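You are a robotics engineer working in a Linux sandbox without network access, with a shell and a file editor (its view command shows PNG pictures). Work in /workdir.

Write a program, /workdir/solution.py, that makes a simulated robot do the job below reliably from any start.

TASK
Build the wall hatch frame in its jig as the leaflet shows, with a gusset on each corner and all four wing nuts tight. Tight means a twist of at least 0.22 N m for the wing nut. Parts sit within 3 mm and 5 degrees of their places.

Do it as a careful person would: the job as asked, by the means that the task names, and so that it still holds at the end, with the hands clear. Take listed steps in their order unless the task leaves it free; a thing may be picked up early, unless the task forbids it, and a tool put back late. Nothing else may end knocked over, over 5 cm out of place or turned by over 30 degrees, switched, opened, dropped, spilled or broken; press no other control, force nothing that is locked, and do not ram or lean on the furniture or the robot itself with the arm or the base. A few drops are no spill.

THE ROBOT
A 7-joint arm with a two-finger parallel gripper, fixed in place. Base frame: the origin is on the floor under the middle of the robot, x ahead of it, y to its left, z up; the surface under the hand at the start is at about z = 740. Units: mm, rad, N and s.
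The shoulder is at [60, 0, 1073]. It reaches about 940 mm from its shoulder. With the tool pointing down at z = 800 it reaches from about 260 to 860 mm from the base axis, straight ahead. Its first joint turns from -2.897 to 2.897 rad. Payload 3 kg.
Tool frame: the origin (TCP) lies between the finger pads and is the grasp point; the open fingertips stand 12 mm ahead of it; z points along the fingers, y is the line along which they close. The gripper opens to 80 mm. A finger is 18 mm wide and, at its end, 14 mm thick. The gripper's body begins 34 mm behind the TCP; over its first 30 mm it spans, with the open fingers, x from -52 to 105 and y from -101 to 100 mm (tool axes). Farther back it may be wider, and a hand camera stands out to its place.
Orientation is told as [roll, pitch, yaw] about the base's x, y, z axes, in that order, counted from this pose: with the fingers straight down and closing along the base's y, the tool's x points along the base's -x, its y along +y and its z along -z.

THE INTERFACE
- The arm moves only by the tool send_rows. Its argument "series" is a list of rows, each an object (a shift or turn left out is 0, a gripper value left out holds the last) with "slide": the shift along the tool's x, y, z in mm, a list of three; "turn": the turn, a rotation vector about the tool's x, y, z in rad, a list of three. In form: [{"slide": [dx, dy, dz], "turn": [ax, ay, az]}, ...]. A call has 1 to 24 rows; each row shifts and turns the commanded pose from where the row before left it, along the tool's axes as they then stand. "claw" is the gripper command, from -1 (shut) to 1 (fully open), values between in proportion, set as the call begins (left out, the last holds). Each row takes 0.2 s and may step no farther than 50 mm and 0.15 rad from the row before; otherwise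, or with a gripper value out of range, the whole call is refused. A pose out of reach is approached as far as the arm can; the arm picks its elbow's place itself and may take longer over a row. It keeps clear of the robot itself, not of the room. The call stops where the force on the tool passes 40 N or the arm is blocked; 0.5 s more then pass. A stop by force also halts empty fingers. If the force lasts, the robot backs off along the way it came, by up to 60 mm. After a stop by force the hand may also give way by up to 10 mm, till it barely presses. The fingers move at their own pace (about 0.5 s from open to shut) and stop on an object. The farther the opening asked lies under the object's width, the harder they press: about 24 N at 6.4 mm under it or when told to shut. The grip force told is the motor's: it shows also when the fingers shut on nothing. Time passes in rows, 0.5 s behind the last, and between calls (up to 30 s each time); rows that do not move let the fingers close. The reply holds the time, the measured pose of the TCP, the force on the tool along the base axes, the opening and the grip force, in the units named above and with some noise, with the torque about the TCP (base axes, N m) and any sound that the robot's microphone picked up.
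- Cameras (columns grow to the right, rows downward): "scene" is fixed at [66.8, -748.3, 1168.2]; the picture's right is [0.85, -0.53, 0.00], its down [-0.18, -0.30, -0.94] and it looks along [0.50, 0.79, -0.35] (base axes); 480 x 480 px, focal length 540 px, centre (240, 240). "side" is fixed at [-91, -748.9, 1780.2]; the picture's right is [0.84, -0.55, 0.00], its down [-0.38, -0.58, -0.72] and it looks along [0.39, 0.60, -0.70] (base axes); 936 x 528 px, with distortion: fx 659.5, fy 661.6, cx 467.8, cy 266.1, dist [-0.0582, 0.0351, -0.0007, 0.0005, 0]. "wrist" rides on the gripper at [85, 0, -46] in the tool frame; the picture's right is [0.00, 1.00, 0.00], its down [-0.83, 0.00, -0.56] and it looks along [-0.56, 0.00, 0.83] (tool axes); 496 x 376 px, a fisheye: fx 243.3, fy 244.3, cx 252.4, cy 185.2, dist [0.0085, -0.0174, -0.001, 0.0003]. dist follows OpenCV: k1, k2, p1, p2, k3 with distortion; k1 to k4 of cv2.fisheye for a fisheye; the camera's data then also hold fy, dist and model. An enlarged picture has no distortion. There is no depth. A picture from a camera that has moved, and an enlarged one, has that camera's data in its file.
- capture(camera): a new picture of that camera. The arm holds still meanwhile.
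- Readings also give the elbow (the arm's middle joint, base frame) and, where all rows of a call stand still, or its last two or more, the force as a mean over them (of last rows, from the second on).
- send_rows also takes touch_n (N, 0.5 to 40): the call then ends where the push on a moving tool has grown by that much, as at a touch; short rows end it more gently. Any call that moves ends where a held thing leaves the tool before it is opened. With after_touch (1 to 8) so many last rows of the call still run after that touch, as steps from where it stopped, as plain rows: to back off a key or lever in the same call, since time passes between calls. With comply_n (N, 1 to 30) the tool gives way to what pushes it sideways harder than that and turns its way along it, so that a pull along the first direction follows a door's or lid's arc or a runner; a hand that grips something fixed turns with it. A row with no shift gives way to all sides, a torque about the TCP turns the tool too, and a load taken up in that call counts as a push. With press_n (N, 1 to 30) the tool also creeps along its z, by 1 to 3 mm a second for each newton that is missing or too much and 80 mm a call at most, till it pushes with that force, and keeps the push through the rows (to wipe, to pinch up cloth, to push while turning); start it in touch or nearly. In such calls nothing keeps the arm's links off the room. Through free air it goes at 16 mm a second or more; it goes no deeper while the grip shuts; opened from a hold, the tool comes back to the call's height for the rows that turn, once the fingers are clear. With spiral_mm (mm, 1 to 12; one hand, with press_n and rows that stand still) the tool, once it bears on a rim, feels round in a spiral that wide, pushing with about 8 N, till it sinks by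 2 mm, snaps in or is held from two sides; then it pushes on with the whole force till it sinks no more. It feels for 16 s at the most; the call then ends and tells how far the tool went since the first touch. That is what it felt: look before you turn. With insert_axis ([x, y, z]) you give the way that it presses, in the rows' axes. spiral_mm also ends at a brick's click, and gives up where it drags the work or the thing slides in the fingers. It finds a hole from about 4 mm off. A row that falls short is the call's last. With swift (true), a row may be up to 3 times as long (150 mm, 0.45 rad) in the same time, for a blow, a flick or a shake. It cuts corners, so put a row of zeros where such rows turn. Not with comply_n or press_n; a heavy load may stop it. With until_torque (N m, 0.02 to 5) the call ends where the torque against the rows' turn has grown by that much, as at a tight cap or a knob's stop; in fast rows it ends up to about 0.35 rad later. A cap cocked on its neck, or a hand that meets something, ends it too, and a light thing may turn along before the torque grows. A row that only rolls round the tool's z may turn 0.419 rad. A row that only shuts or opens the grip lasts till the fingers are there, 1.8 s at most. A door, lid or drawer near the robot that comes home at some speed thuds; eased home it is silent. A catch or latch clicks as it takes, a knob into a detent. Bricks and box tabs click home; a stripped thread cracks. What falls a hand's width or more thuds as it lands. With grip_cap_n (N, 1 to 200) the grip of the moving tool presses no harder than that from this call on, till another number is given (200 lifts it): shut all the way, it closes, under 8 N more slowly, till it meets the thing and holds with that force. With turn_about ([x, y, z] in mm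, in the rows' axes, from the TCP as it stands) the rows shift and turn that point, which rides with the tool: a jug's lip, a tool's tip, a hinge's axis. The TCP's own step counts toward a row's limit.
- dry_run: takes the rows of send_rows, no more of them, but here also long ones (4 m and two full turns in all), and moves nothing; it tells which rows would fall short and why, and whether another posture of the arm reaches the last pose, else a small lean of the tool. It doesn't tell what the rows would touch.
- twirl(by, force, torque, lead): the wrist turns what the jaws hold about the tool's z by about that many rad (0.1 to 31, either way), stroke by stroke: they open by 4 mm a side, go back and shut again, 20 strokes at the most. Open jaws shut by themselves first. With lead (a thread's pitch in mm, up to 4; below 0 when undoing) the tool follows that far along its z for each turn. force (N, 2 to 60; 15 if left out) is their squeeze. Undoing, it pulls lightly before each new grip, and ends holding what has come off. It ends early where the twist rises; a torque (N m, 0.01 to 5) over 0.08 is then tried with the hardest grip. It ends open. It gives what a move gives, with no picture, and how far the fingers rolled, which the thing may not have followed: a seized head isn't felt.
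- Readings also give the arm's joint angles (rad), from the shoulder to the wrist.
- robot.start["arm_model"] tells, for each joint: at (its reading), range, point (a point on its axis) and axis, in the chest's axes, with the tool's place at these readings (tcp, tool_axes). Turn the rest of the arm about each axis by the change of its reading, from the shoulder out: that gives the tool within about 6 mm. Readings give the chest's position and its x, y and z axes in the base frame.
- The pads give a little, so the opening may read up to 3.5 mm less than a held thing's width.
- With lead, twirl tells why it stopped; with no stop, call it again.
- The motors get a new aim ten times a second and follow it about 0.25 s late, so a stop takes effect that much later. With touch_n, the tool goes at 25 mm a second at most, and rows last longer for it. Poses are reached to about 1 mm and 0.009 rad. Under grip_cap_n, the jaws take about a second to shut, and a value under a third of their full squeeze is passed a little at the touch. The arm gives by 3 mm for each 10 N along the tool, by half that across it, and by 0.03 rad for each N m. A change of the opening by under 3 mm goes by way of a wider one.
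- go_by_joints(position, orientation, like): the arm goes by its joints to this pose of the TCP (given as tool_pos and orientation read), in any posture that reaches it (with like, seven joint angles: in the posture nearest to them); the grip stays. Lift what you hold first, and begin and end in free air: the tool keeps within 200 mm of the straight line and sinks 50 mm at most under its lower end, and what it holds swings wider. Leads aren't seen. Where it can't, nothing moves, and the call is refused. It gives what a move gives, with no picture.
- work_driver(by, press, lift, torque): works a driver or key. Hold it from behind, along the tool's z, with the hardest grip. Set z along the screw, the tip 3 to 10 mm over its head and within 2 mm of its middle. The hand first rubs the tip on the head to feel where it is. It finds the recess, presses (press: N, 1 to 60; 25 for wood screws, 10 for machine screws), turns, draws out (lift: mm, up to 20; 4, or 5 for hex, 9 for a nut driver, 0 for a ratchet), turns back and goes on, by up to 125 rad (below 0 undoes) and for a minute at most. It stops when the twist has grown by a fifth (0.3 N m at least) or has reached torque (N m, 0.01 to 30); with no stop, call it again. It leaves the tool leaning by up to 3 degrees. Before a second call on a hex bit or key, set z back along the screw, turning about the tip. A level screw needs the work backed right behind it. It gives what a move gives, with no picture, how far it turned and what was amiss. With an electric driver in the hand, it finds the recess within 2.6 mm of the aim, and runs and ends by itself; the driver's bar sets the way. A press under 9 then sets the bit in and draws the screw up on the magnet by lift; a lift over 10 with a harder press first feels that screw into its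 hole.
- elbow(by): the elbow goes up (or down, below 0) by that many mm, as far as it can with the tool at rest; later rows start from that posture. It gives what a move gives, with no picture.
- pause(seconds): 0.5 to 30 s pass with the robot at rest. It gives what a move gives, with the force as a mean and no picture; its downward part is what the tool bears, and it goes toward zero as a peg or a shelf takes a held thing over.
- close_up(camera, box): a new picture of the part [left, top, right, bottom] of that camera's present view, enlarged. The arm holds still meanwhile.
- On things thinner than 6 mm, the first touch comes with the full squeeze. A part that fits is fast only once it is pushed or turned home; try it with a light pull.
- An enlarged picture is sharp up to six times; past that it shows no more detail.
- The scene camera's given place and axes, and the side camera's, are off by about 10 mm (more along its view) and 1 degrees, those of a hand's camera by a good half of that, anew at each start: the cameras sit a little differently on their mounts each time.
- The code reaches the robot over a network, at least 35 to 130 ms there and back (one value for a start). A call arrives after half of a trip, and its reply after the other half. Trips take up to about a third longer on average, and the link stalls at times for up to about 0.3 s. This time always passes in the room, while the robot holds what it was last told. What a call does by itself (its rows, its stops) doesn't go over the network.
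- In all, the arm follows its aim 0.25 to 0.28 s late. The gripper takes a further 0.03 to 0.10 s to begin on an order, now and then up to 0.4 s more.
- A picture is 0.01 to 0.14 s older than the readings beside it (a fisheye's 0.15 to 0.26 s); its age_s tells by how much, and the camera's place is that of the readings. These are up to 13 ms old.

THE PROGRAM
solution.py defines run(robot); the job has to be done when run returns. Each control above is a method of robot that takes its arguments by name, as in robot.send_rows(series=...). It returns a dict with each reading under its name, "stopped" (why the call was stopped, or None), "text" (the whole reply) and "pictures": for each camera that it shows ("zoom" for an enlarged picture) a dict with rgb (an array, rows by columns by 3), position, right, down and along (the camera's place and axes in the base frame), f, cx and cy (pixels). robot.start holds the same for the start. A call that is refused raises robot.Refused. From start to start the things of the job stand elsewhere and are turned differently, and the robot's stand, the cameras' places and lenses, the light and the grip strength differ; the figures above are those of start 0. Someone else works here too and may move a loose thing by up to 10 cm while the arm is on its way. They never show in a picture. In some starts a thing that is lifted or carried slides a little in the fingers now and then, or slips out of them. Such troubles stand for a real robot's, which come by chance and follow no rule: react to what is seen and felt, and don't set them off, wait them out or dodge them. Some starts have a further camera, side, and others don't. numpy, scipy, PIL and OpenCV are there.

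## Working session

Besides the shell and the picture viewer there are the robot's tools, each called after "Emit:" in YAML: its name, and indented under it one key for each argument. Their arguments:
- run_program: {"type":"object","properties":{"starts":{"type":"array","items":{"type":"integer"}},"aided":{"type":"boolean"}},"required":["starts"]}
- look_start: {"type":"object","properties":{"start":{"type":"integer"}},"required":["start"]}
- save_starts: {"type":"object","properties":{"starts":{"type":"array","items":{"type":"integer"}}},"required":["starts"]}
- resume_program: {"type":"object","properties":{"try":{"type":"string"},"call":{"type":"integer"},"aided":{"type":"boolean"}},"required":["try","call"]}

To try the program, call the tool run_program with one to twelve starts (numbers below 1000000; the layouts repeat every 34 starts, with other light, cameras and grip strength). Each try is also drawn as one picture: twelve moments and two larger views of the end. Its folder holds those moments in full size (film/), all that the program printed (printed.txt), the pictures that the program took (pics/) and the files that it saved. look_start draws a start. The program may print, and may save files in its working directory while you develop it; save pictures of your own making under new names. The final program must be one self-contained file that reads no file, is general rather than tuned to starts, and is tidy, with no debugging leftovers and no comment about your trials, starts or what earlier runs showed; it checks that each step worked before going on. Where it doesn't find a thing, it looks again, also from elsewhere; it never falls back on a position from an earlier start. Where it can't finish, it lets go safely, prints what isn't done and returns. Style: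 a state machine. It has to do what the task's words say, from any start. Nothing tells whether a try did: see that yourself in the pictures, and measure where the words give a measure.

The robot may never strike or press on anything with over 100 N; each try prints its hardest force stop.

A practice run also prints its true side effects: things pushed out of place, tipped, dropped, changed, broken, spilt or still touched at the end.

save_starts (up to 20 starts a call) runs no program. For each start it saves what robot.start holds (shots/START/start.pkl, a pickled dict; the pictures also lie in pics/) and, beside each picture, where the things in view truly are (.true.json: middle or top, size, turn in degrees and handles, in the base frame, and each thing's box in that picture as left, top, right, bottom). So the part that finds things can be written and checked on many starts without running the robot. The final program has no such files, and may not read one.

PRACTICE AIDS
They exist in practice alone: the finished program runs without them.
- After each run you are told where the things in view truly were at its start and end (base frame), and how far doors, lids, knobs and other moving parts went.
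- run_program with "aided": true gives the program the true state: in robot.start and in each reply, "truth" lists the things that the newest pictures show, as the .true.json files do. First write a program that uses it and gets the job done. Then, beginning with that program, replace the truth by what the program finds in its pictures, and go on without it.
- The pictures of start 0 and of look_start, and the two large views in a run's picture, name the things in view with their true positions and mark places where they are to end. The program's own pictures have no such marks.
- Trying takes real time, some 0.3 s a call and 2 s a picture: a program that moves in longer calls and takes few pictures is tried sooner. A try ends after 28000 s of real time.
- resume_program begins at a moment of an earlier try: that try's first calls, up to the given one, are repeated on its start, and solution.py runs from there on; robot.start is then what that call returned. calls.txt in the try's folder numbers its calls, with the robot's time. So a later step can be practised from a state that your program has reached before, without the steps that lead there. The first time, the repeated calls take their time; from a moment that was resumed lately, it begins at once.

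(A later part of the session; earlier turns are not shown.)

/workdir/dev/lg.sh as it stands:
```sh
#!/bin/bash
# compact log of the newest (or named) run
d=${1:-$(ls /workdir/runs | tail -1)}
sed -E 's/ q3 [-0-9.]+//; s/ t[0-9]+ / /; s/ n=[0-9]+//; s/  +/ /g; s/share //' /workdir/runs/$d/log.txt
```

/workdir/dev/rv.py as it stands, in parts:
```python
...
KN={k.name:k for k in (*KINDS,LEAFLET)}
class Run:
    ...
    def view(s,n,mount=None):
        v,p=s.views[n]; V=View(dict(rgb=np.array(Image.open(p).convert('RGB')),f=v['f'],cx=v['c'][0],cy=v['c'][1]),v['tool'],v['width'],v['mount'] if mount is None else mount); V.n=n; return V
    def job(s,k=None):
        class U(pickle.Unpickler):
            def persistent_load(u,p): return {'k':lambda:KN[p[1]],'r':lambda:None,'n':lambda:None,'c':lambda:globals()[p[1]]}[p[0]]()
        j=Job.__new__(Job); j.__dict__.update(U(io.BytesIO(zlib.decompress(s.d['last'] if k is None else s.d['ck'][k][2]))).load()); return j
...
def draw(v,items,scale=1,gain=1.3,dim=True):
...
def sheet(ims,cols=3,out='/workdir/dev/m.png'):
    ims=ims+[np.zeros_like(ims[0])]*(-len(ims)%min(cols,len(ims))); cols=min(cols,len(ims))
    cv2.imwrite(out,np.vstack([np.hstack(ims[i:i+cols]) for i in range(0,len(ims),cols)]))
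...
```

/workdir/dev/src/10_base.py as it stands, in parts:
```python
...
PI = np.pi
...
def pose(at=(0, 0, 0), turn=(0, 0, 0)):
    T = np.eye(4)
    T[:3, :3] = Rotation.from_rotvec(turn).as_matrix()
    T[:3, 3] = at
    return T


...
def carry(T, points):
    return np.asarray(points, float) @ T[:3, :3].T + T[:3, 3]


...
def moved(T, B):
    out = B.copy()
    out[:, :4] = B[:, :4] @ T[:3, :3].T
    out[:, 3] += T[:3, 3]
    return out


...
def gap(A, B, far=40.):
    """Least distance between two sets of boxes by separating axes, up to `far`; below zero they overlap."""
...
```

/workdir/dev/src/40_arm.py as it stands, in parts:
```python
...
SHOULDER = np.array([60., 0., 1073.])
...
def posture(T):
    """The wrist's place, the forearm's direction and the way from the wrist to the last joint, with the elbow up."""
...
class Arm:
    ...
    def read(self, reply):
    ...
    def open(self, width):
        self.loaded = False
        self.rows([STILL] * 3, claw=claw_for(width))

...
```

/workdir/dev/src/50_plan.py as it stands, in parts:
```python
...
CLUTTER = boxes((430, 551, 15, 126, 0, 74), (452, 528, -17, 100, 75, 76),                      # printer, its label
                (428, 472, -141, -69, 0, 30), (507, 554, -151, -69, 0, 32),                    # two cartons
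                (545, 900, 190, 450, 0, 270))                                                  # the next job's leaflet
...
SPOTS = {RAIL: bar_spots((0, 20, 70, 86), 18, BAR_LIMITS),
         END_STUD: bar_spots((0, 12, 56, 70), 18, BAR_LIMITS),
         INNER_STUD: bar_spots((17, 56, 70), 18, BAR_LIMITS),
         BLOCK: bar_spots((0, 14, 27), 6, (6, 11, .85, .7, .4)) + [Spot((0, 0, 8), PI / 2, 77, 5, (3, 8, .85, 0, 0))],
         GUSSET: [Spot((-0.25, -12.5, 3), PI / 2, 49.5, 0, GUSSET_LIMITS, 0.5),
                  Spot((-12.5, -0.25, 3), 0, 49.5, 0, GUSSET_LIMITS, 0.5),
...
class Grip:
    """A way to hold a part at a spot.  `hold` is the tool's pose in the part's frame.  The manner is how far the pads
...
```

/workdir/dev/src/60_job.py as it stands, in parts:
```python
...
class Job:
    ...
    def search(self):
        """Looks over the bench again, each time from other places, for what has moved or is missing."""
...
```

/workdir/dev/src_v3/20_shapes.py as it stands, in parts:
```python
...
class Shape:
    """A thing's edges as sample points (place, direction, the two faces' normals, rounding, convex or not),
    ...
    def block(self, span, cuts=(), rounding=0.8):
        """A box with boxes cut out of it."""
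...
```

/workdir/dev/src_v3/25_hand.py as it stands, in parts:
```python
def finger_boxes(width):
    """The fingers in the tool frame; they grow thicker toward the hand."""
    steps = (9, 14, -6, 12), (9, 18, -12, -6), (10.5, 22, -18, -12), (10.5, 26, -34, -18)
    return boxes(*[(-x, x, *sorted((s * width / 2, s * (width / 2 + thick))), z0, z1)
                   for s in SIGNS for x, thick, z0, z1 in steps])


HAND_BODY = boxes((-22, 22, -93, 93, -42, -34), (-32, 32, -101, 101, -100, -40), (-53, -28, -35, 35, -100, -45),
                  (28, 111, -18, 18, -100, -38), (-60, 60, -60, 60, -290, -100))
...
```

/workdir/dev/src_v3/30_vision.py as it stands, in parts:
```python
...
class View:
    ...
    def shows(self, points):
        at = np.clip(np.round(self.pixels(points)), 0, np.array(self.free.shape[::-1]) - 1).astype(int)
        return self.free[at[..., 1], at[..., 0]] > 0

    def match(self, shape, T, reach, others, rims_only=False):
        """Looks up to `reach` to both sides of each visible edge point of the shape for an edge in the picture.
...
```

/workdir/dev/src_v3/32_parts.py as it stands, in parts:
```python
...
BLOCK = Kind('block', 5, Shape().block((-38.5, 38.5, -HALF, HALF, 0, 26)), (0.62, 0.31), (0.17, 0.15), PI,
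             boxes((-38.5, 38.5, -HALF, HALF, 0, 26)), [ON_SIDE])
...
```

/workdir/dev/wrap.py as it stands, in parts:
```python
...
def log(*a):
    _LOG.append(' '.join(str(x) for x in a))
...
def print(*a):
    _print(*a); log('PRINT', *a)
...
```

View /workdir/dev/m.png

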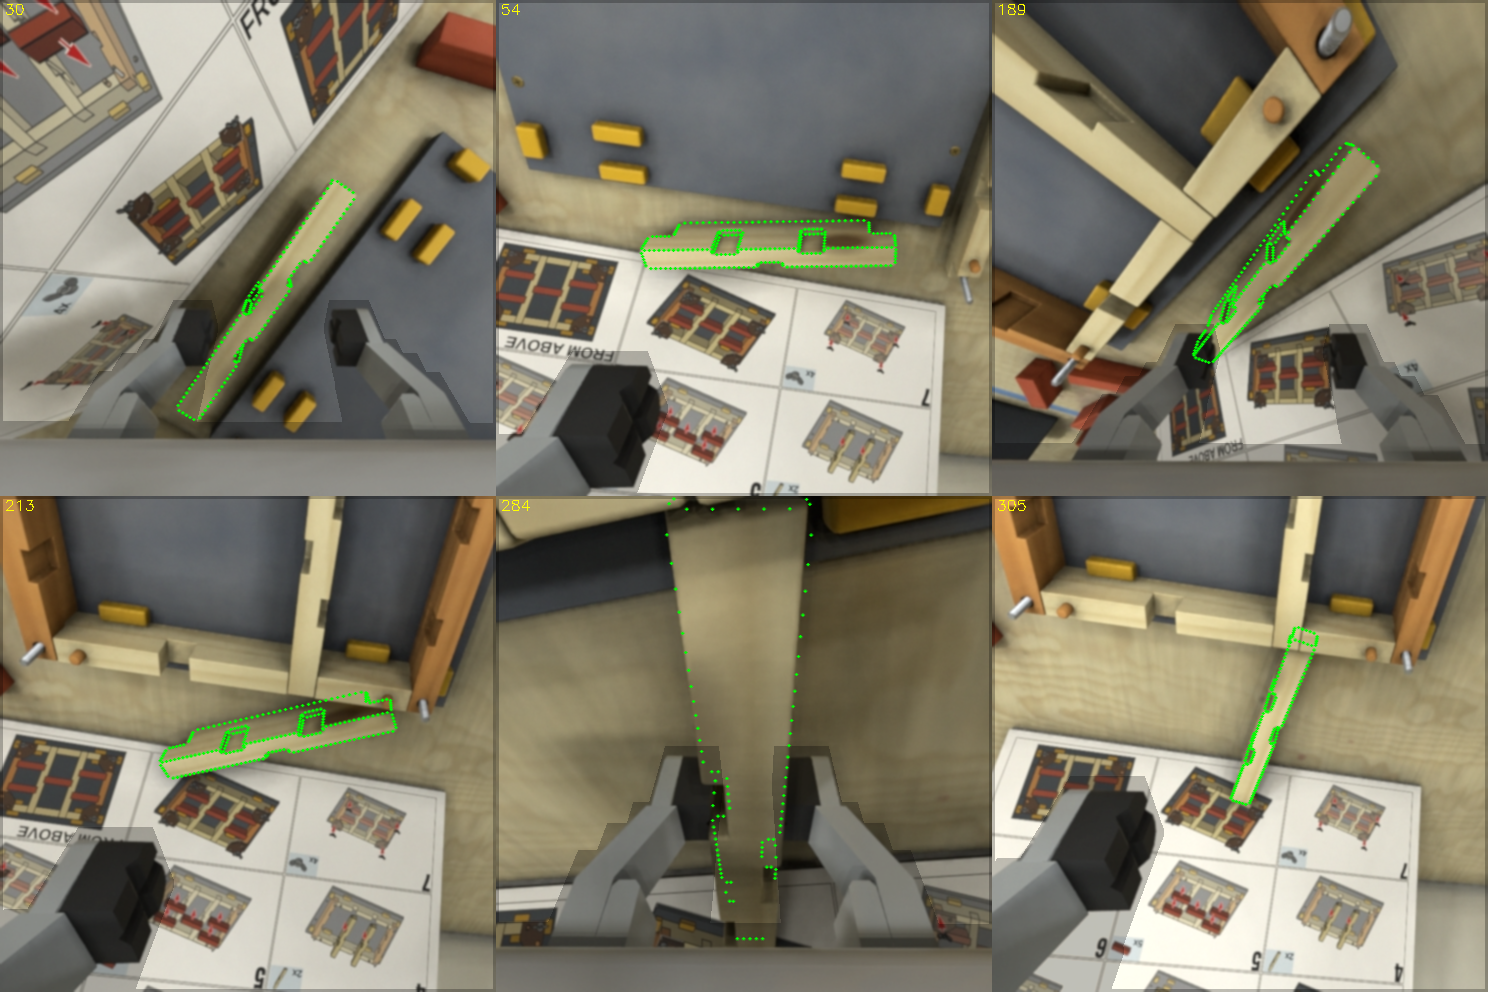

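```bash
cd /workdir/dev; ./lg.sh 029_start23 | sed -n '/^31: /,/^34: /p;/^36: /,/^38: /p;/^46: /,/^50: /p;/^187: /,/^190: /p;/^192: /,/^194: /p;/^197: /,/^201: /p' | cut -c1-230; ./lg.sh 029_start18 | sed -n '/^160: /,/^165: /p;/^175: /,/^178: /p' | cut -c1-200
```

```text
31: approach @97 end stud [-417.8 12.8 -12.0] -> [-330.0 10.0 -12.0] PARK grip [4.1 .0 32.9] w19 [.00 .00 .75 -.30 .00] open 43 cost 6.0
 98 claw=0.067 [-247.9 4.1 88.4] o[.000 .372 2.676] F[-.0 .0 .2] M[-.03 .01 -.01] w42.6 
 99 claw=0.067 [-415.9 15.7 86.9] o[-.002 .749 .632] F[-.1 .1 .0] M[-.02 -.01 .01] w42.6 
 fit end stud view 100 0.84 moved [-.05 -.65 -.00] [-.000 -.000 .001] at [-417.32 12.34 -12.00] 0.935
32: grasp @100 
 101 touch_n=4 [-415.3 16.0 45.8] o[-.002 .749 .632] F[-.1 -.1 -.2] M[.01 -.02 -.04] w42.6 
 102 touch_n=4 [-414.3 15.6 28.2] o[-.002 .745 .632] F[-.2 -.8 1.0] M[.01 -.03 .00] w42.6 row 4: TOUCH 
PRINT grasp: the hand touched something on its way down to the end stud
33: recover @102 
 103 [-414.3 15.6 28.2] o[-.002 .747 .632] F[-.3 .1 .7] M[.00 -.04 -.02] w42.6 
 104 [-413.8 15.8 78.1] o[-.002 .748 .632] F[.1 .1 .1] M[.00 .04 -.03] w42.6 
34: search @104 
36: approach @124 end stud [-417.2 13.5 -12.0] -> [-330.0 10.0 -12.0] PARK grip [16.1 .0 32.9] w19 [.00 .00 .75 -.30 .00] open 43 cost 6.6
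 125 claw=0.067 [-284.9 -115.7 246.6] o[.002 .387 1.767] F[-.1 .3 -.2] M[-.01 .02 .00] w42.8 
 126 go_by_joints position=[201.2, 526.2, 998.6] orientation=[0.0020000000000000018, 0.38700000000000023, 0.9810000000000001] like=[np.float64(1.2702343838404486), 0.288, 0, 1.841, 0, 1.388, np.float64(0.28923438384044875)] [-284.
 127 claw=0.067 [-408.2 26.4 89.2] o[-.003 .752 .624] F[.1 .3 -.2] M[-.01 .00 .01] w42.8 
 fit end stud view 128 0.83 moved [-.39 -.15 .00] [-.000 .000 .009] at [-417.31 13.07 -12.00] 0.936
37: grasp @128 
 129 touch_n=4 [-408.7 26.1 44.0] o[-.002 .752 .634] F[.1 .0 .3] M[-.01 .01 -.01] w42.8 
 130 touch_n=4 [-408.4 25.8 28.0] o[.002 .742 .636] F[.6 .0 -.4] M[-.01 -.04 .00] w42.8 row 4: TOUCH 
PRINT grasp: the hand touched something on its way down to the end stud
38: recover @130 
46: approach @181 end stud [-417.1 14.9 -12.0] -> [-330.0 10.0 -12.0] PARK grip [3.8 .0 33.0] w19 [.25 .03 .62 -.39 -.00] open 45 cost 5.7
 182 claw=0.137 [-284.4 -116.4 249.3] o[.000 .368 1.746] F[-.0 .2 -.1] M[.01 -.01 -.02] w45.6 
 183 claw=0.137 [-415.3 18.5 87.1] o[.002 .621 .547] F[-.1 .3 -.3] M[-.01 .00 .00] w45.6 
 fit end stud view 184 0.84 moved [-.07 .29 .00] [-.000 .000 .007] at [-417.36 15.00 -12.00] 0.936
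47: grasp @184 
 185 touch_n=4 [-415.5 17.3 45.8] o[.002 .621 .547] F[-.1 -.1 -.1] M[.00 .02 -.02] w45.6 
 186 touch_n=4 [-414.1 17.9 20.3] o[-.004 .627 .550] F[-.1 .0 -.1] M[.02 .01 .00] w45.6 
 187 claw=-1 [-414.1 18.0 20.4] o[-.003 .625 .550] F[.1 .0 -.0] M[.01 -.01 .01] w18.6 
48: bring @187 
 188 [-327.6 13.3 42.0] o[.001 .625 .786] F[.2 .1 -.5] M[.02 -.02 .02] w18.6 
49: set_down @188 
 hand 0.81 moved [0.97 -.01 2.88] [-.000 .008 .000] view 189
 190 touch_n=3 [-325.3 15.0 33.1] o[.003 .616 .788] F[-.1 -.1 -.4] M[.02 -.03 -.01] w18.6 
 191 touch_n=3 [-323.6 15.7 21.3] o[.003 .618 .788] F[-.2 .6 1.3] M[.01 .11 .01] w18.6 row 10: TOUCH 
 192 claw=-0.125 [-324.3 15.1 21.0] o[.003 .618 .788] F[.2 -.1 .0] M[-.02 .00 .02] w34.7 
 193 [-325.4 16.8 82.9] o[.003 .618 .788] F[-.1 -.1 .3] M[-.03 -.02 .00] w34.7 
 fit end stud view 194 0.79 moved [1.97 -.37 .00] [-.000 -.000 .000] at [-328.35 11.13 -12.00] 0.785
50: choose @194 
187: approach @628 wing nut [312.3 195.8 -12.0] -> [270.0 130.0 -12.0] PARK grip [-4.0 .0 18.8] w14 [-1.51 1.64 -.43 .00 -.00] open 30 cost 4.6
 629 claw=-0.258 [312.9 190.3 86.8] o[.000 -.431 1.632] F[.5 .4 .1] M[.00 .02 -.02] w29.4 
 fit wing nut view 630 0.74 moved [.66 -.02 -.00] [-.000 .000 -.019] at [312.25 196.47 -12.00] 1.614
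188: grasp @630 
 631 touch_n=4 [312.5 192.2 24.7] o[-.005 -.436 1.618] F[-.2 -.5 -.2] M[.03 .01 .01] w29.4 
 632 touch_n=4 [313.0 192.3 7.1] o[-.005 -.436 1.618] F[.0 .0 .2] M[-.01 .04 -.02] w29.4 
 633 claw=-1 [313.0 192.8 9.4] o[-.002 -.431 1.617] F[-.3 -.2 3.6] M[.00 -.01 .02] w2.1 
 634 claw=-0.258 [312.9 192.7 9.5] o[.000 -.428 1.617] F[-.1 .1 .0] M[-.01 .02 -.01] w30.2 
PRINT grasp: the fingers did not get the wing nut as meant
189: recover @634 
 635 [312.9 192.7 9.5] o[.000 -.428 1.617] F[.1 .0 .1] M[.00 .01 .03] w30.2 
 636 [313.4 192.0 56.4] o[.000 -.431 1.617] F[.0 -.1 .1] M[.00 -.01 -.01] w30.2 
190: search @636 
192: approach @656 wing nut [312.5 198.8 -12.0] -> [270.0 130.0 -12.0] PARK grip [-2.7 .0 18.7] w14 [-.20 -1.53 -.43 -.14 .00] open 33 cost 5.0
 657 claw=-0.181 [314.8 196.5 87.3] o[.002 -.435 1.484] F[.6 .2 -.1] M[.02 -.03 -.02] w33.1 
 fit wing nut view 658 0.72 moved [-.11 -.18 -.00] [.000 -.000 -.014] at [312.67 198.68 -12.00] 1.608
193: grasp @658 
 659 touch_n=4 [313.0 196.2 24.0] o[.002 -.435 1.475] F[-.1 -.5 .0] M[.01 -.03 -.01] w33.1 
 660 touch_n=4 [312.8 195.7 6.7] o[.002 -.435 1.467] F[-.2 -.5 -.4] M[-.03 .01 -.01] w33.1 
 661 claw=-1 [313.2 195.9 9.1] o[.000 -.437 1.467] F[-.4 -.3 2.0] M[-.01 .03 .02] w2.0 
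 662 claw=-0.181 [313.2 195.8 9.2] o[.002 -.435 1.467] F[.1 -.2 .2] M[-.01 .00 .00] w33.0 
PRINT grasp: the fingers did not get the wing nut as meant
194: recover @662 
197: approach @684 wing nut [314.5 204.8 -12.0] -> [270.0 130.0 -12.0] PARK grip [-2.6 .0 19.0] w14 [-.05 1.75 -.45 -.08 -.00] open 31 cost 5.0
 685 claw=-0.216 [314.6 201.4 86.6] o[.000 -.442 1.397] F[.4 .2 -.3] M[.01 .01 .04] w31.1 
 fit wing nut view 686 0.73 moved [-1.40 .67 .00] [.000 -.000 -.017] at [313.73 203.51 -12.00] 1.459
198: grasp @686 
 687 touch_n=4 [311.7 201.9 26.7] o[.000 -.444 1.390] F[.1 -.3 -.1] M[-.02 .00 -.03] w31.1 
 688 [313.2 200.9 24.5] o[-.004 -.452 1.381] F[.2 .2 .2] M[.00 .02 -.03] w31.1 
 689 touch_n=4 [313.6 200.9 6.9] o[.000 -.443 1.381] F[.1 -.5 .3] M[-.03 .00 .00] w31.1 
 690 claw=-1 [313.5 200.9 7.1] o[.000 -.443 1.381] F[-.3 .0 .5] M[.07 -.03 .03] w12.0 
199: bring @690 
 691 [271.0 127.1 28.3] o[.000 -.444 1.500] F[.0 -.1 -.1] M[.01 .02 .00] w12.0 
200: set_down @691 
 hand 0.45 moved [-1.24 -.05 -.00] [.000 .000 .010] view 692
 693 touch_n=3 [269.3 125.8 17.0] o[-.009 -.440 1.504] F[-.1 .0 -.1] M[-.01 .00 .01] w12.0 
 694 touch_n=3 [269.8 125.8 7.1] o[-.009 -.440 1.504] F[-.1 -1.0 1.1] M[.01 -.01 -.02] w12.0 row 8: TOUCH 
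 695 claw=-0.26 [269.8 125.8 7.0] o[-.009 -.440 1.504] F[.2 -.1 .0] M[.00 .00 -.01] w29.9 
 696 [270.9 126.3 67.6] o[-.009 -.440 1.504] F[.2 -.2 -.1] M[-.02 .00 -.01] w29.9 
 fit wing nut view 697 0.50 moved [.01 -.48 -.00] [.000 -.000 .149] at [270.48 130.01 -12.00] 1.720
201: choose @697 
160: approach @448 wing nut [294.6 -133.5 -12.0] -> [-130.5 -90.5 50.0] fit grip [.0 .0 14.5] w14 [.00 .00 .00 .00 .00] open 30 cost 4.1
 449 claw=-0.26 [295.5 -132.5 88.6] o[-.002 .002 2.003] F[-.4 -.2 -.2] M[.01 .00 .00] w29.8 
 fit wing nut view 450 0.77 moved [-1.24 -1.00 -.00] [-.000 -.000 .013] at [296.01 -134.25 -12.00] 2.011
161: grasp @450 
 451 touch_n=4 [295.7 -134.7 21.9] o[.004 -.002 2.012] F[.1 -.3 .3] M[.02 -.01 .02] w29.8 
 452 touch_n=4 [296.0 -133.8 2.1] o[.004 -.002 2.012] F[-.2 -.1 -.1] M[-.02 -.02 .01] w29.8 
 453 claw=-1 [296.2 -134.0 2.0] o[-.003 .003 2.012] F[.0 -.1 .2] M[-.01 .02 .00] w13.2 
 hand 0.76 moved [.49 -.00 .00] [-.000 -.000 -.008] view 454
162: bring @454 
 455 [-130.5 -90.6 81.0] o[-.004 .003 -2.164] F[-.1 .1 .1] M[-.01 -.01 .03] w13.3 
163: aim @455 
 hand 0.81 moved [-6.83 -.01 4.41] [-.000 -.011 .001] view 456
 fit rail view 456 0.43 moved [-.03 .01 -.00] [-.000 -.000 .000] at [.09 -90.72 .00] 3.137
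164: start_thread @456 
 457 [-126.5 -85.0 78.4] o[.002 .016 -2.164] F[.1 .1 -.3] M[.02 .01 -.01] w13.3 
 458 touch_n=2.5 [-127.4 -84.3 71.4] o[.002 .016 -2.164] F[-.1 .4 -.2] M[-.01 -.03 .02] w13.3 
 459 press_n=3 [-134.2 -93.5 70.9] o[.000 .009 0.987] F[-.1 -.6 2.7] M[.01 -.04 .00] w13.3 
 460 [-134.1 -93.8 73.2] o[.000 .009 0.991] F[.1 -.3 -.1] M[-.02 -.01 -.04] w13.3 
 461 [-134.0 -93.9 79.8] o[.000 .009 0.993] F[.3 .2 -.2] M[.00 .00 .03] w13.3 
165: aim @461 
175: recover @506 
176: bring @506 
 507 [-120.3 -174.8 37.9] o[-.002 .017 1.558] F[.1 .4 -.7] M[.01 .03 -.01] w0.0 row 11: the held thing left the tool 
PRINT bring: the part has slipped out of the fingers
177: recover @507 
 508 [-120.5 -174.6 38.4] o[-.002 .016 1.558] F[.3 .4 -.0] M[-.02 .00 .01] w0.0 
 509 [-120.5 -174.5 88.6] o[-.002 .016 1.558] F[-.2 -.0 .1] M[-.01 .00 .02] w0.0 
178: search @509 
```

```bash
cd /workdir/dev; export OMP_NUM_THREADS=1 OPENBLAS_NUM_THREADS=1; python3 - <<'E'
from rv import *
R=Run('029_start23'); R2=Run('029_start18'); R3=Run('029_start22')
def d(R,n): return draw(R.view(n),[(KN[k].shape,T) for m,k,T in R.d['fits'] if m==n and k in KN][-1:])
near=lambda R,n:min(R.views,key=lambda m:abs(m-n))
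sheet([d(R,near(R,100)),d(R,near(R,630)),d(R,near(R,692)),d(R2,near(R2,454)),d(R2,456),d(R3,114)])
E
```

```text
(no output)
```

View /workdir/dev/m.png

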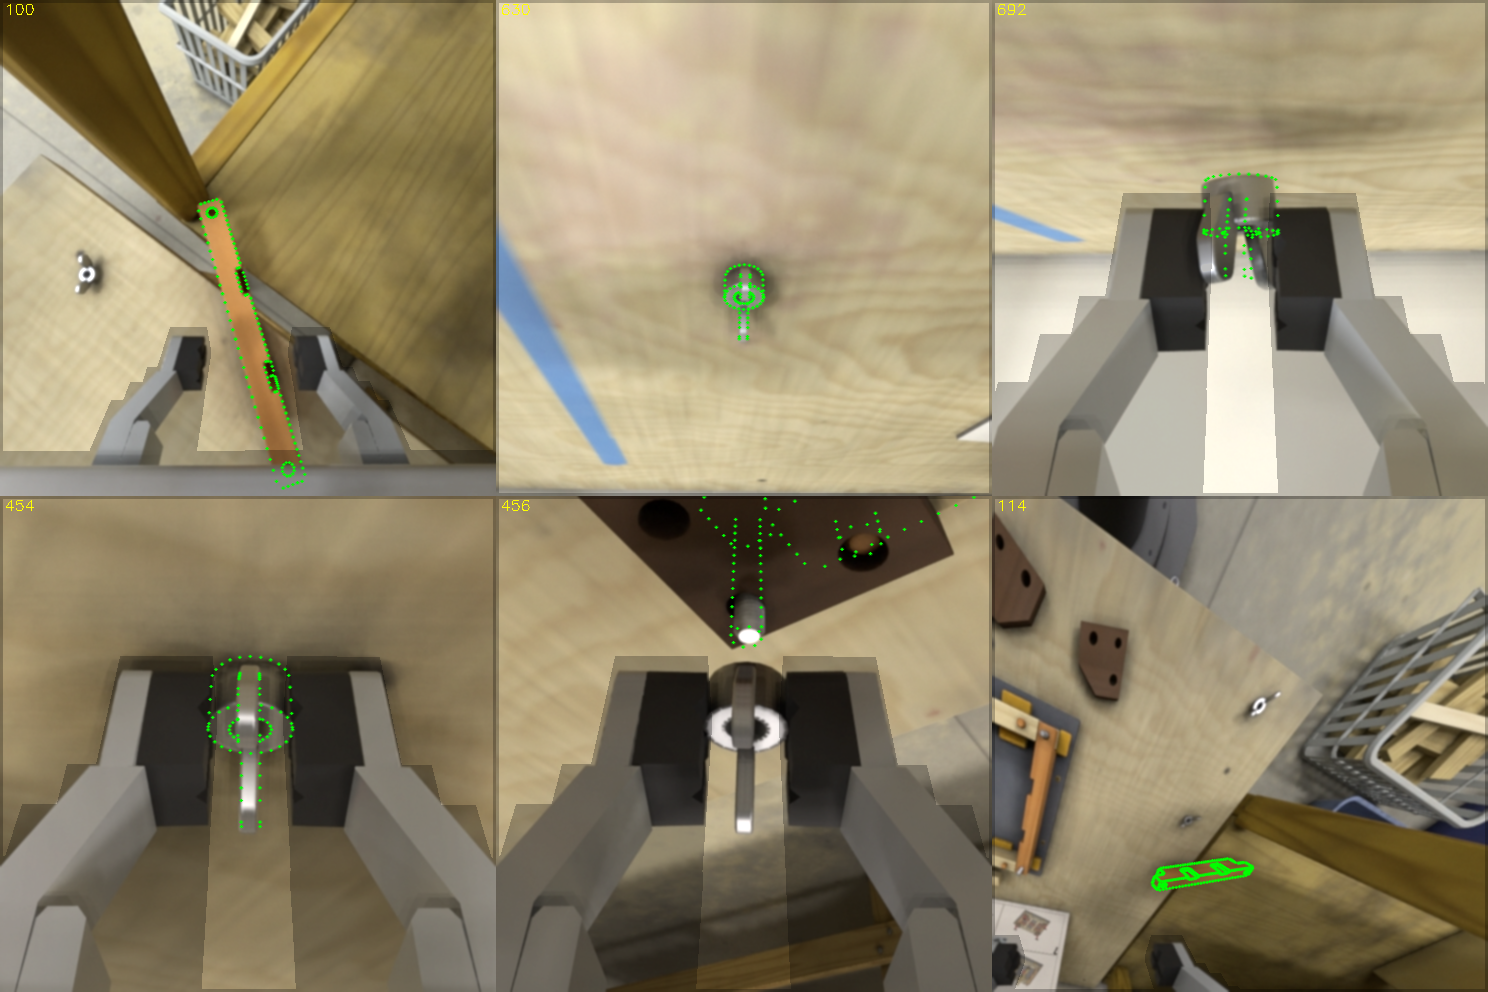

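```bash
cd /workdir/dev; python3 - <<'E'
import re,glob
for d in sorted(glob.glob('/workdir/runs/02[25679]_*')):
    try: L=open(d+'/log.txt').read().split('\n')
    except: continue
    st='';kind='';first=False
    for l in L:
        m=re.match(r'(\d+): (\w+) @(\d+) ?(.*)',l)
        if m:
            prev=st; st=m[2]
            if st=='approach': kind=m[4][:6]+(' L'+re.search(r'w\d+ \[(.*?)\]',m[4])[1].split()[2] if re.search(r'w\d+ \[(\S+ ){4}',m[4]) else '')
            first=prev=='bring'
        h=re.match(r'   hand (\S+) moved \[(.*?)\] \[(.*?)\] view (\d+)',l)
        if h and first and st in('aim','set_down'):
            v=[float(x) for x in h[2].split()]; w=[float(x) for x in h[3].split()]
            if max(map(abs,v))>.8 or abs(w[1])>.02 or float(h[1])<.6: print(d[-11:],st,kind,h[1],v,w,h[4])
E
```

```text
/022_start1 set_down wing n L.05 0.60 [1.17, 0.01, 0.0] [-0.0, 0.0, -0.0] 37
/022_start1 set_down wing n L-.25 0.76 [1.36, 0.0, 0.0] [-0.0, 0.001, 0.0] 542
/022_start2 set_down block  L-.44 0.52 [1.46, 0.0, 5.94] [0.0, -0.044, 0.0] 245
/022_start3 set_down block  L-.25 0.93 [4.29, 0.0, -2.04] [0.0, 0.386, 0.0] 258
/022_start4 aim block  L.25 0.75 [2.22, 0.0, -2.11] [0.0, 0.052, 0.0] 225
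/022_start4 set_down block  L.50 0.89 [-14.6, -0.0, 5.64] [0.0, -0.318, -0.0] 304
/022_start4 aim gusset 0.83 [0.18, -0.02, 0.71] [-0.0, -0.047, -0.0] 379
/022_start7 aim wing n 0.49 [-0.23, -0.0, -0.0] [-0.0, -0.0, -0.0] 410
/022_start7 set_down wing n L-.30 0.00 [-0.0, -0.0, 0.0] [0.0, -0.0, -0.0] 537
/025_start1 aim wing n L.00 0.52 [0.08, -0.0, 0.0] [-0.0, 0.0, -0.0] 434
/025_start2 set_down block  L-.45 0.40 [3.0, 0.0, 6.14] [0.0, -0.0, 0.0] 249
/025_start3 set_down wing n L-.05 0.63 [1.05, -0.0, 0.0] [-0.0, 0.0, 0.0] 38
/025_start3 set_down wing n L.00 0.72 [0.94, -0.0, 0.0] [-0.0, 0.0, 0.0] 553
/025_start5 set_down end st L.00 0.96 [-0.81, 0.01, -0.99] [0.0, -0.004, 0.0] 105
/025_start5 set_down block  L.17 0.93 [2.08, 0.0, 0.74] [-0.0, 0.015, 0.0] 269
/025_start5 aim wing n L.00 0.62 [-4.31, 0.0, 1.04] [-0.0, 0.203, -0.0] 459
/025_start6 aim gusset L.25 0.89 [-0.5, -0.01, 2.98] [0.0, 0.081, -0.0] 495
/025_start6 aim gusset L-.25 0.88 [-0.27, 0.0, 1.29] [-0.0, -0.046, 0.0] 535
/025_start7 aim wing n L.00 0.49 [-0.17, -0.0, -0.0] [-0.0, -0.0, -0.0] 470
/025_start7 set_down wing n L-.31 0.00 [0.0, 0.0, -0.0] [-0.0, 0.0, -0.0] 528
/025_start8 aim wing n L.00 0.58 [0.05, -0.0, 0.0] [-0.0, -0.0, -0.0] 501
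/025_start8 aim wing n L.00 0.55 [0.1, -0.0, 0.0] [-0.0, 0.0, -0.0] 586
/025_start9 aim wing n L.00 0.53 [0.28, 0.0, -0.0] [0.0, 0.0, 0.0] 504Traceback (most recent call last):
  File "<stdin>", line 10, in <module>
IndexError: list index out of range
```

```bash
cd /workdir/dev; grep -h -B1 -A1 "held thing left" ../runs/02[2579]_*/log.txt | cut -c1-190; grep -c "wing nut" ../runs/029_start17/log.txt; for s in 17 18 19 20 23 24; do python3 - <<E
import re
L=open('/workdir/runs/029_start$s/log.txt').read().split('\n'); k='';o=[]
for l in L:
    m=re.match(r'(\d+): (\w+) @(\d+) ?(.*)',l)
    if m and m[2]=='approach': k=m[4][:4]
    h=re.match(r'   hand (\S+) moved \[(.*?)\]',l)
    if h and k=='wing': o.append(h[1]+':'+h[2].split()[0])
print($s,*o)
E
done
```

```text
13: bring @59 
  60  n=22 t111 [-204.9 4.2 98.1] o[.002 -.007 1.891] F[2.1 -1.5 1.3] M[.09 .13 .00] w0.0 q3 0.08 row 9: the held thing left the tool 
PRINT bring: the part has slipped out of the fingers
--
53: bring @169 
  170  n=24 t295 [219.2 -41.2 96.3] o[.005 -.000 1.881] F[-.2 .4 -.6] M[-.06 .00 -.01] w0.0 q3 -0.04 row 9: the held thing left the tool 
PRINT bring: the part has slipped out of the fingers
--
5: bring @35 
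  36  n=22 t74 [-176.1 37.1 96.6] o[-.000 .002 1.833] F[.7 .2 .4] M[.00 .04 -.04] w0.2 q3 0.18 row 8: the held thing left the tool 
PRINT bring: the part has slipped out of the fingers
--
118: bring @283 
  284  n=18 t506 [160.5 -29.5 79.6] o[-.007 .016 .552] F[.5 2.9 -1.5] M[-.26 .03 .02] w0.1 q3 0.24 row 12: the held thing left the tool 
PRINT bring: the part has slipped out of the fingers
--
176: bring @506 
  507  n=12 t998 [-120.3 -174.8 37.9] o[-.002 .017 1.558] F[.1 .4 -.7] M[.01 .03 -.01] w0.0 q3 0.18 row 11: the held thing left the tool 
PRINT bring: the part has slipped out of the fingers
--
5: bring @34 
  35  n=21 t78 [-170.1 -38.7 96.4] o[-.000 .000 1.293] F[1.3 -2.1 .1] M[.16 .04 -.04] w0.1 q3 0.05 row 7: the held thing left the tool 
PRINT bring: the part has slipped out of the fingers
--
142: bring @387 
  388  n=19 t704 [111.4 -101.9 80.3] o[.002 .257 1.146] F[.0 1.3 -2.1] M[.03 -.03 .00] w0.1 q3 0.22 row 9: the held thing left the tool 
PRINT bring: the part has slipped out of the fingers
16
17 0.82:.04 0.62:.14 0.83:.71 0.81:-.44 0.82:.13 0.85:.11 0.67:.23 0.84:.08 0.81:-.17
18 0.85:.72 0.77:-.22 0.82:.71 0.83:-.06 0.76:.49 0.81:-6.83 0.81:.06 0.81:.11 0.81:.05 0.81:.11 0.54:.54 0.78:.54 0.87:-.04 0.77:.16 0.77:.46 0.73:.68 0.83:.51
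19 0.78:.16 0.79:.09 0.83:.07 0.81:-.05 0.74:.42 0.83:.33 0.82:-.36 0.83:0.97 0.80:-.35
20 0.89:.19 0.87:.06 0.87:.10 0.84:-.15 0.85:.00 0.91:.17 0.80:-.01 0.83:.23 0.87:.09
23 0.91:1.14 0.77:.04 0.85:.12 0.80:-.17 0.71:.52 0.78:.03 0.45:-1.24 0.76:.69 0.80:-.66
24 0.75:.57 0.82:-.03 0.76:.43 0.81:-.03 0.69:.01 0.52:-.14 0.65:.40 0.71:.05
```

```bash
cd /workdir/dev; export OMP_NUM_THREADS=1 OPENBLAS_NUM_THREADS=1; cat > e5.py <<'E'
from a8b import *
from scipy.optimize import differential_evolution as de
R=Run('029_start21'); W=R.job(2).world; B=inv(W.bench); print('shoulder',carry(B,SHOULDER).round())
p=[p for p in W.parts if p.kind is BLOCK and norm(p.pose[:2,3]-SHOULDER[:2])>850][0]
ob=W.fixed
def marg(T,opening,own=True):
    o=np.vstack([ob,moved(p.pose,p.kind.bulk)])
    return np.array([713-norm(posture(T)[0]-SHOULDER),gap(moved(T,HAND_BODY),o,20)-1.5,gap(moved(T,finger_boxes(opening)),ob,20)-2])
for spot in SPOTS[BLOCK]:
  for flip in (0,PI):
    lim=np.array([6,11,1.35,.8,.7]) if spot.yaw==0 else np.array([3,8,1.35,.02,.05])
    f=lambda m:-marg(p.pose@Grip(spot,flip,m).tool,min(80,Grip(spot,flip,m).span+8)).min()
    r=de(f,list(zip(-lim,lim)),popsize=8,maxiter=40,seed=0,polish=False); g=Grip(spot,flip,r.x)
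    print(spot.at,spot.width,round(flip),r.x.round(2),marg(p.pose@g.tool,min(80,g.span+8)).round(1))
E
time python3 e5.py; python3 - <<'E'
from rv import *
R=Run('029_start21'); W=R.job(2).world
class S: pass
def wire(B):
    s=Shape(6)
    for b in B: s.block([v for k in range(3) for v in (b[3,k]-b[4,k],b[3,k]+b[4,k])],rounding=0)
    return s
ns=[n for n in R.views if n<29]
P=carry(W.bench,(450,130,30))
ns=sorted(ns,key=lambda n:-R.view(n).shows(P)*1e3+norm(R.view(n).eye-P))[:3]
sheet([draw(R.view(n),[(wire(CLUTTER[:4]),W.bench)]) for n in ns])
E
```

```text
shoulder [  38. -587.  333.]
(0, 0, 6) 19 0 [-5.86 11.    0.2   0.55 -0.51] [-2.4 -1.7 -2.4]
(0, 0, 6) 19 3 [ -5.46 -10.92   0.41  -0.49   0.45] [1.  0.6 0.6]
(-27, 0, 6) 19 0 [ 1.77 10.98  0.47  0.57 -0.49] [-1.5 -1.6 -1.6]
(-27, 0, 6) 19 3 [ -5.99 -10.69  -0.14  -0.04   0.64] [-3.8 -3.6 -3.3]
(14, 0, 6) 19 0 [ -4.98 -10.99   0.09   0.47  -0.57] [-3.9 -3.2 -4. ]
(14, 0, 6) 19 3 [  1.16 -10.91   0.49  -0.49   0.44] [1.4 1.2 1.2]
(-14, 0, 6) 19 0 [ -3.62 -10.91   0.28   0.51  -0.5 ] [-1.2 -1.4 -1.4]
(-14, 0, 6) 19 3 [ -5.99 -10.99   0.11  -0.16   0.57] [-1.1 -1.1 -1.1]
(27, 0, 6) 19 0 [ -5.91 -10.99   0.02   0.4   -0.62] [-5.3 -5.  -5.3]
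(27, 0, 6) 19 3 [  5.57 -10.98   0.6   -0.63   0.4 ] [1.3 1.7 1.3]
(0, 0, 8) 77 0 [-1.65 -7.72  0.44  0.02  0.05] [-19.2 -19.2   9.4]
(0, 0, 8) 77 3 [ 1.93 -7.81 -0.44  0.02 -0.05] [-19.1 -19.2   9.4]
real	0m13.171s
user	0m12.588s
sys	0m0.125s
Traceback (most recent call last):
  File "<stdin>", line 10, in <module>
  File "<stdin>", line 10, in <lambda>
TypeError: The numpy boolean negative, the `-` operator, is not supported, use the `~` operator or the logical_not function instead.
```

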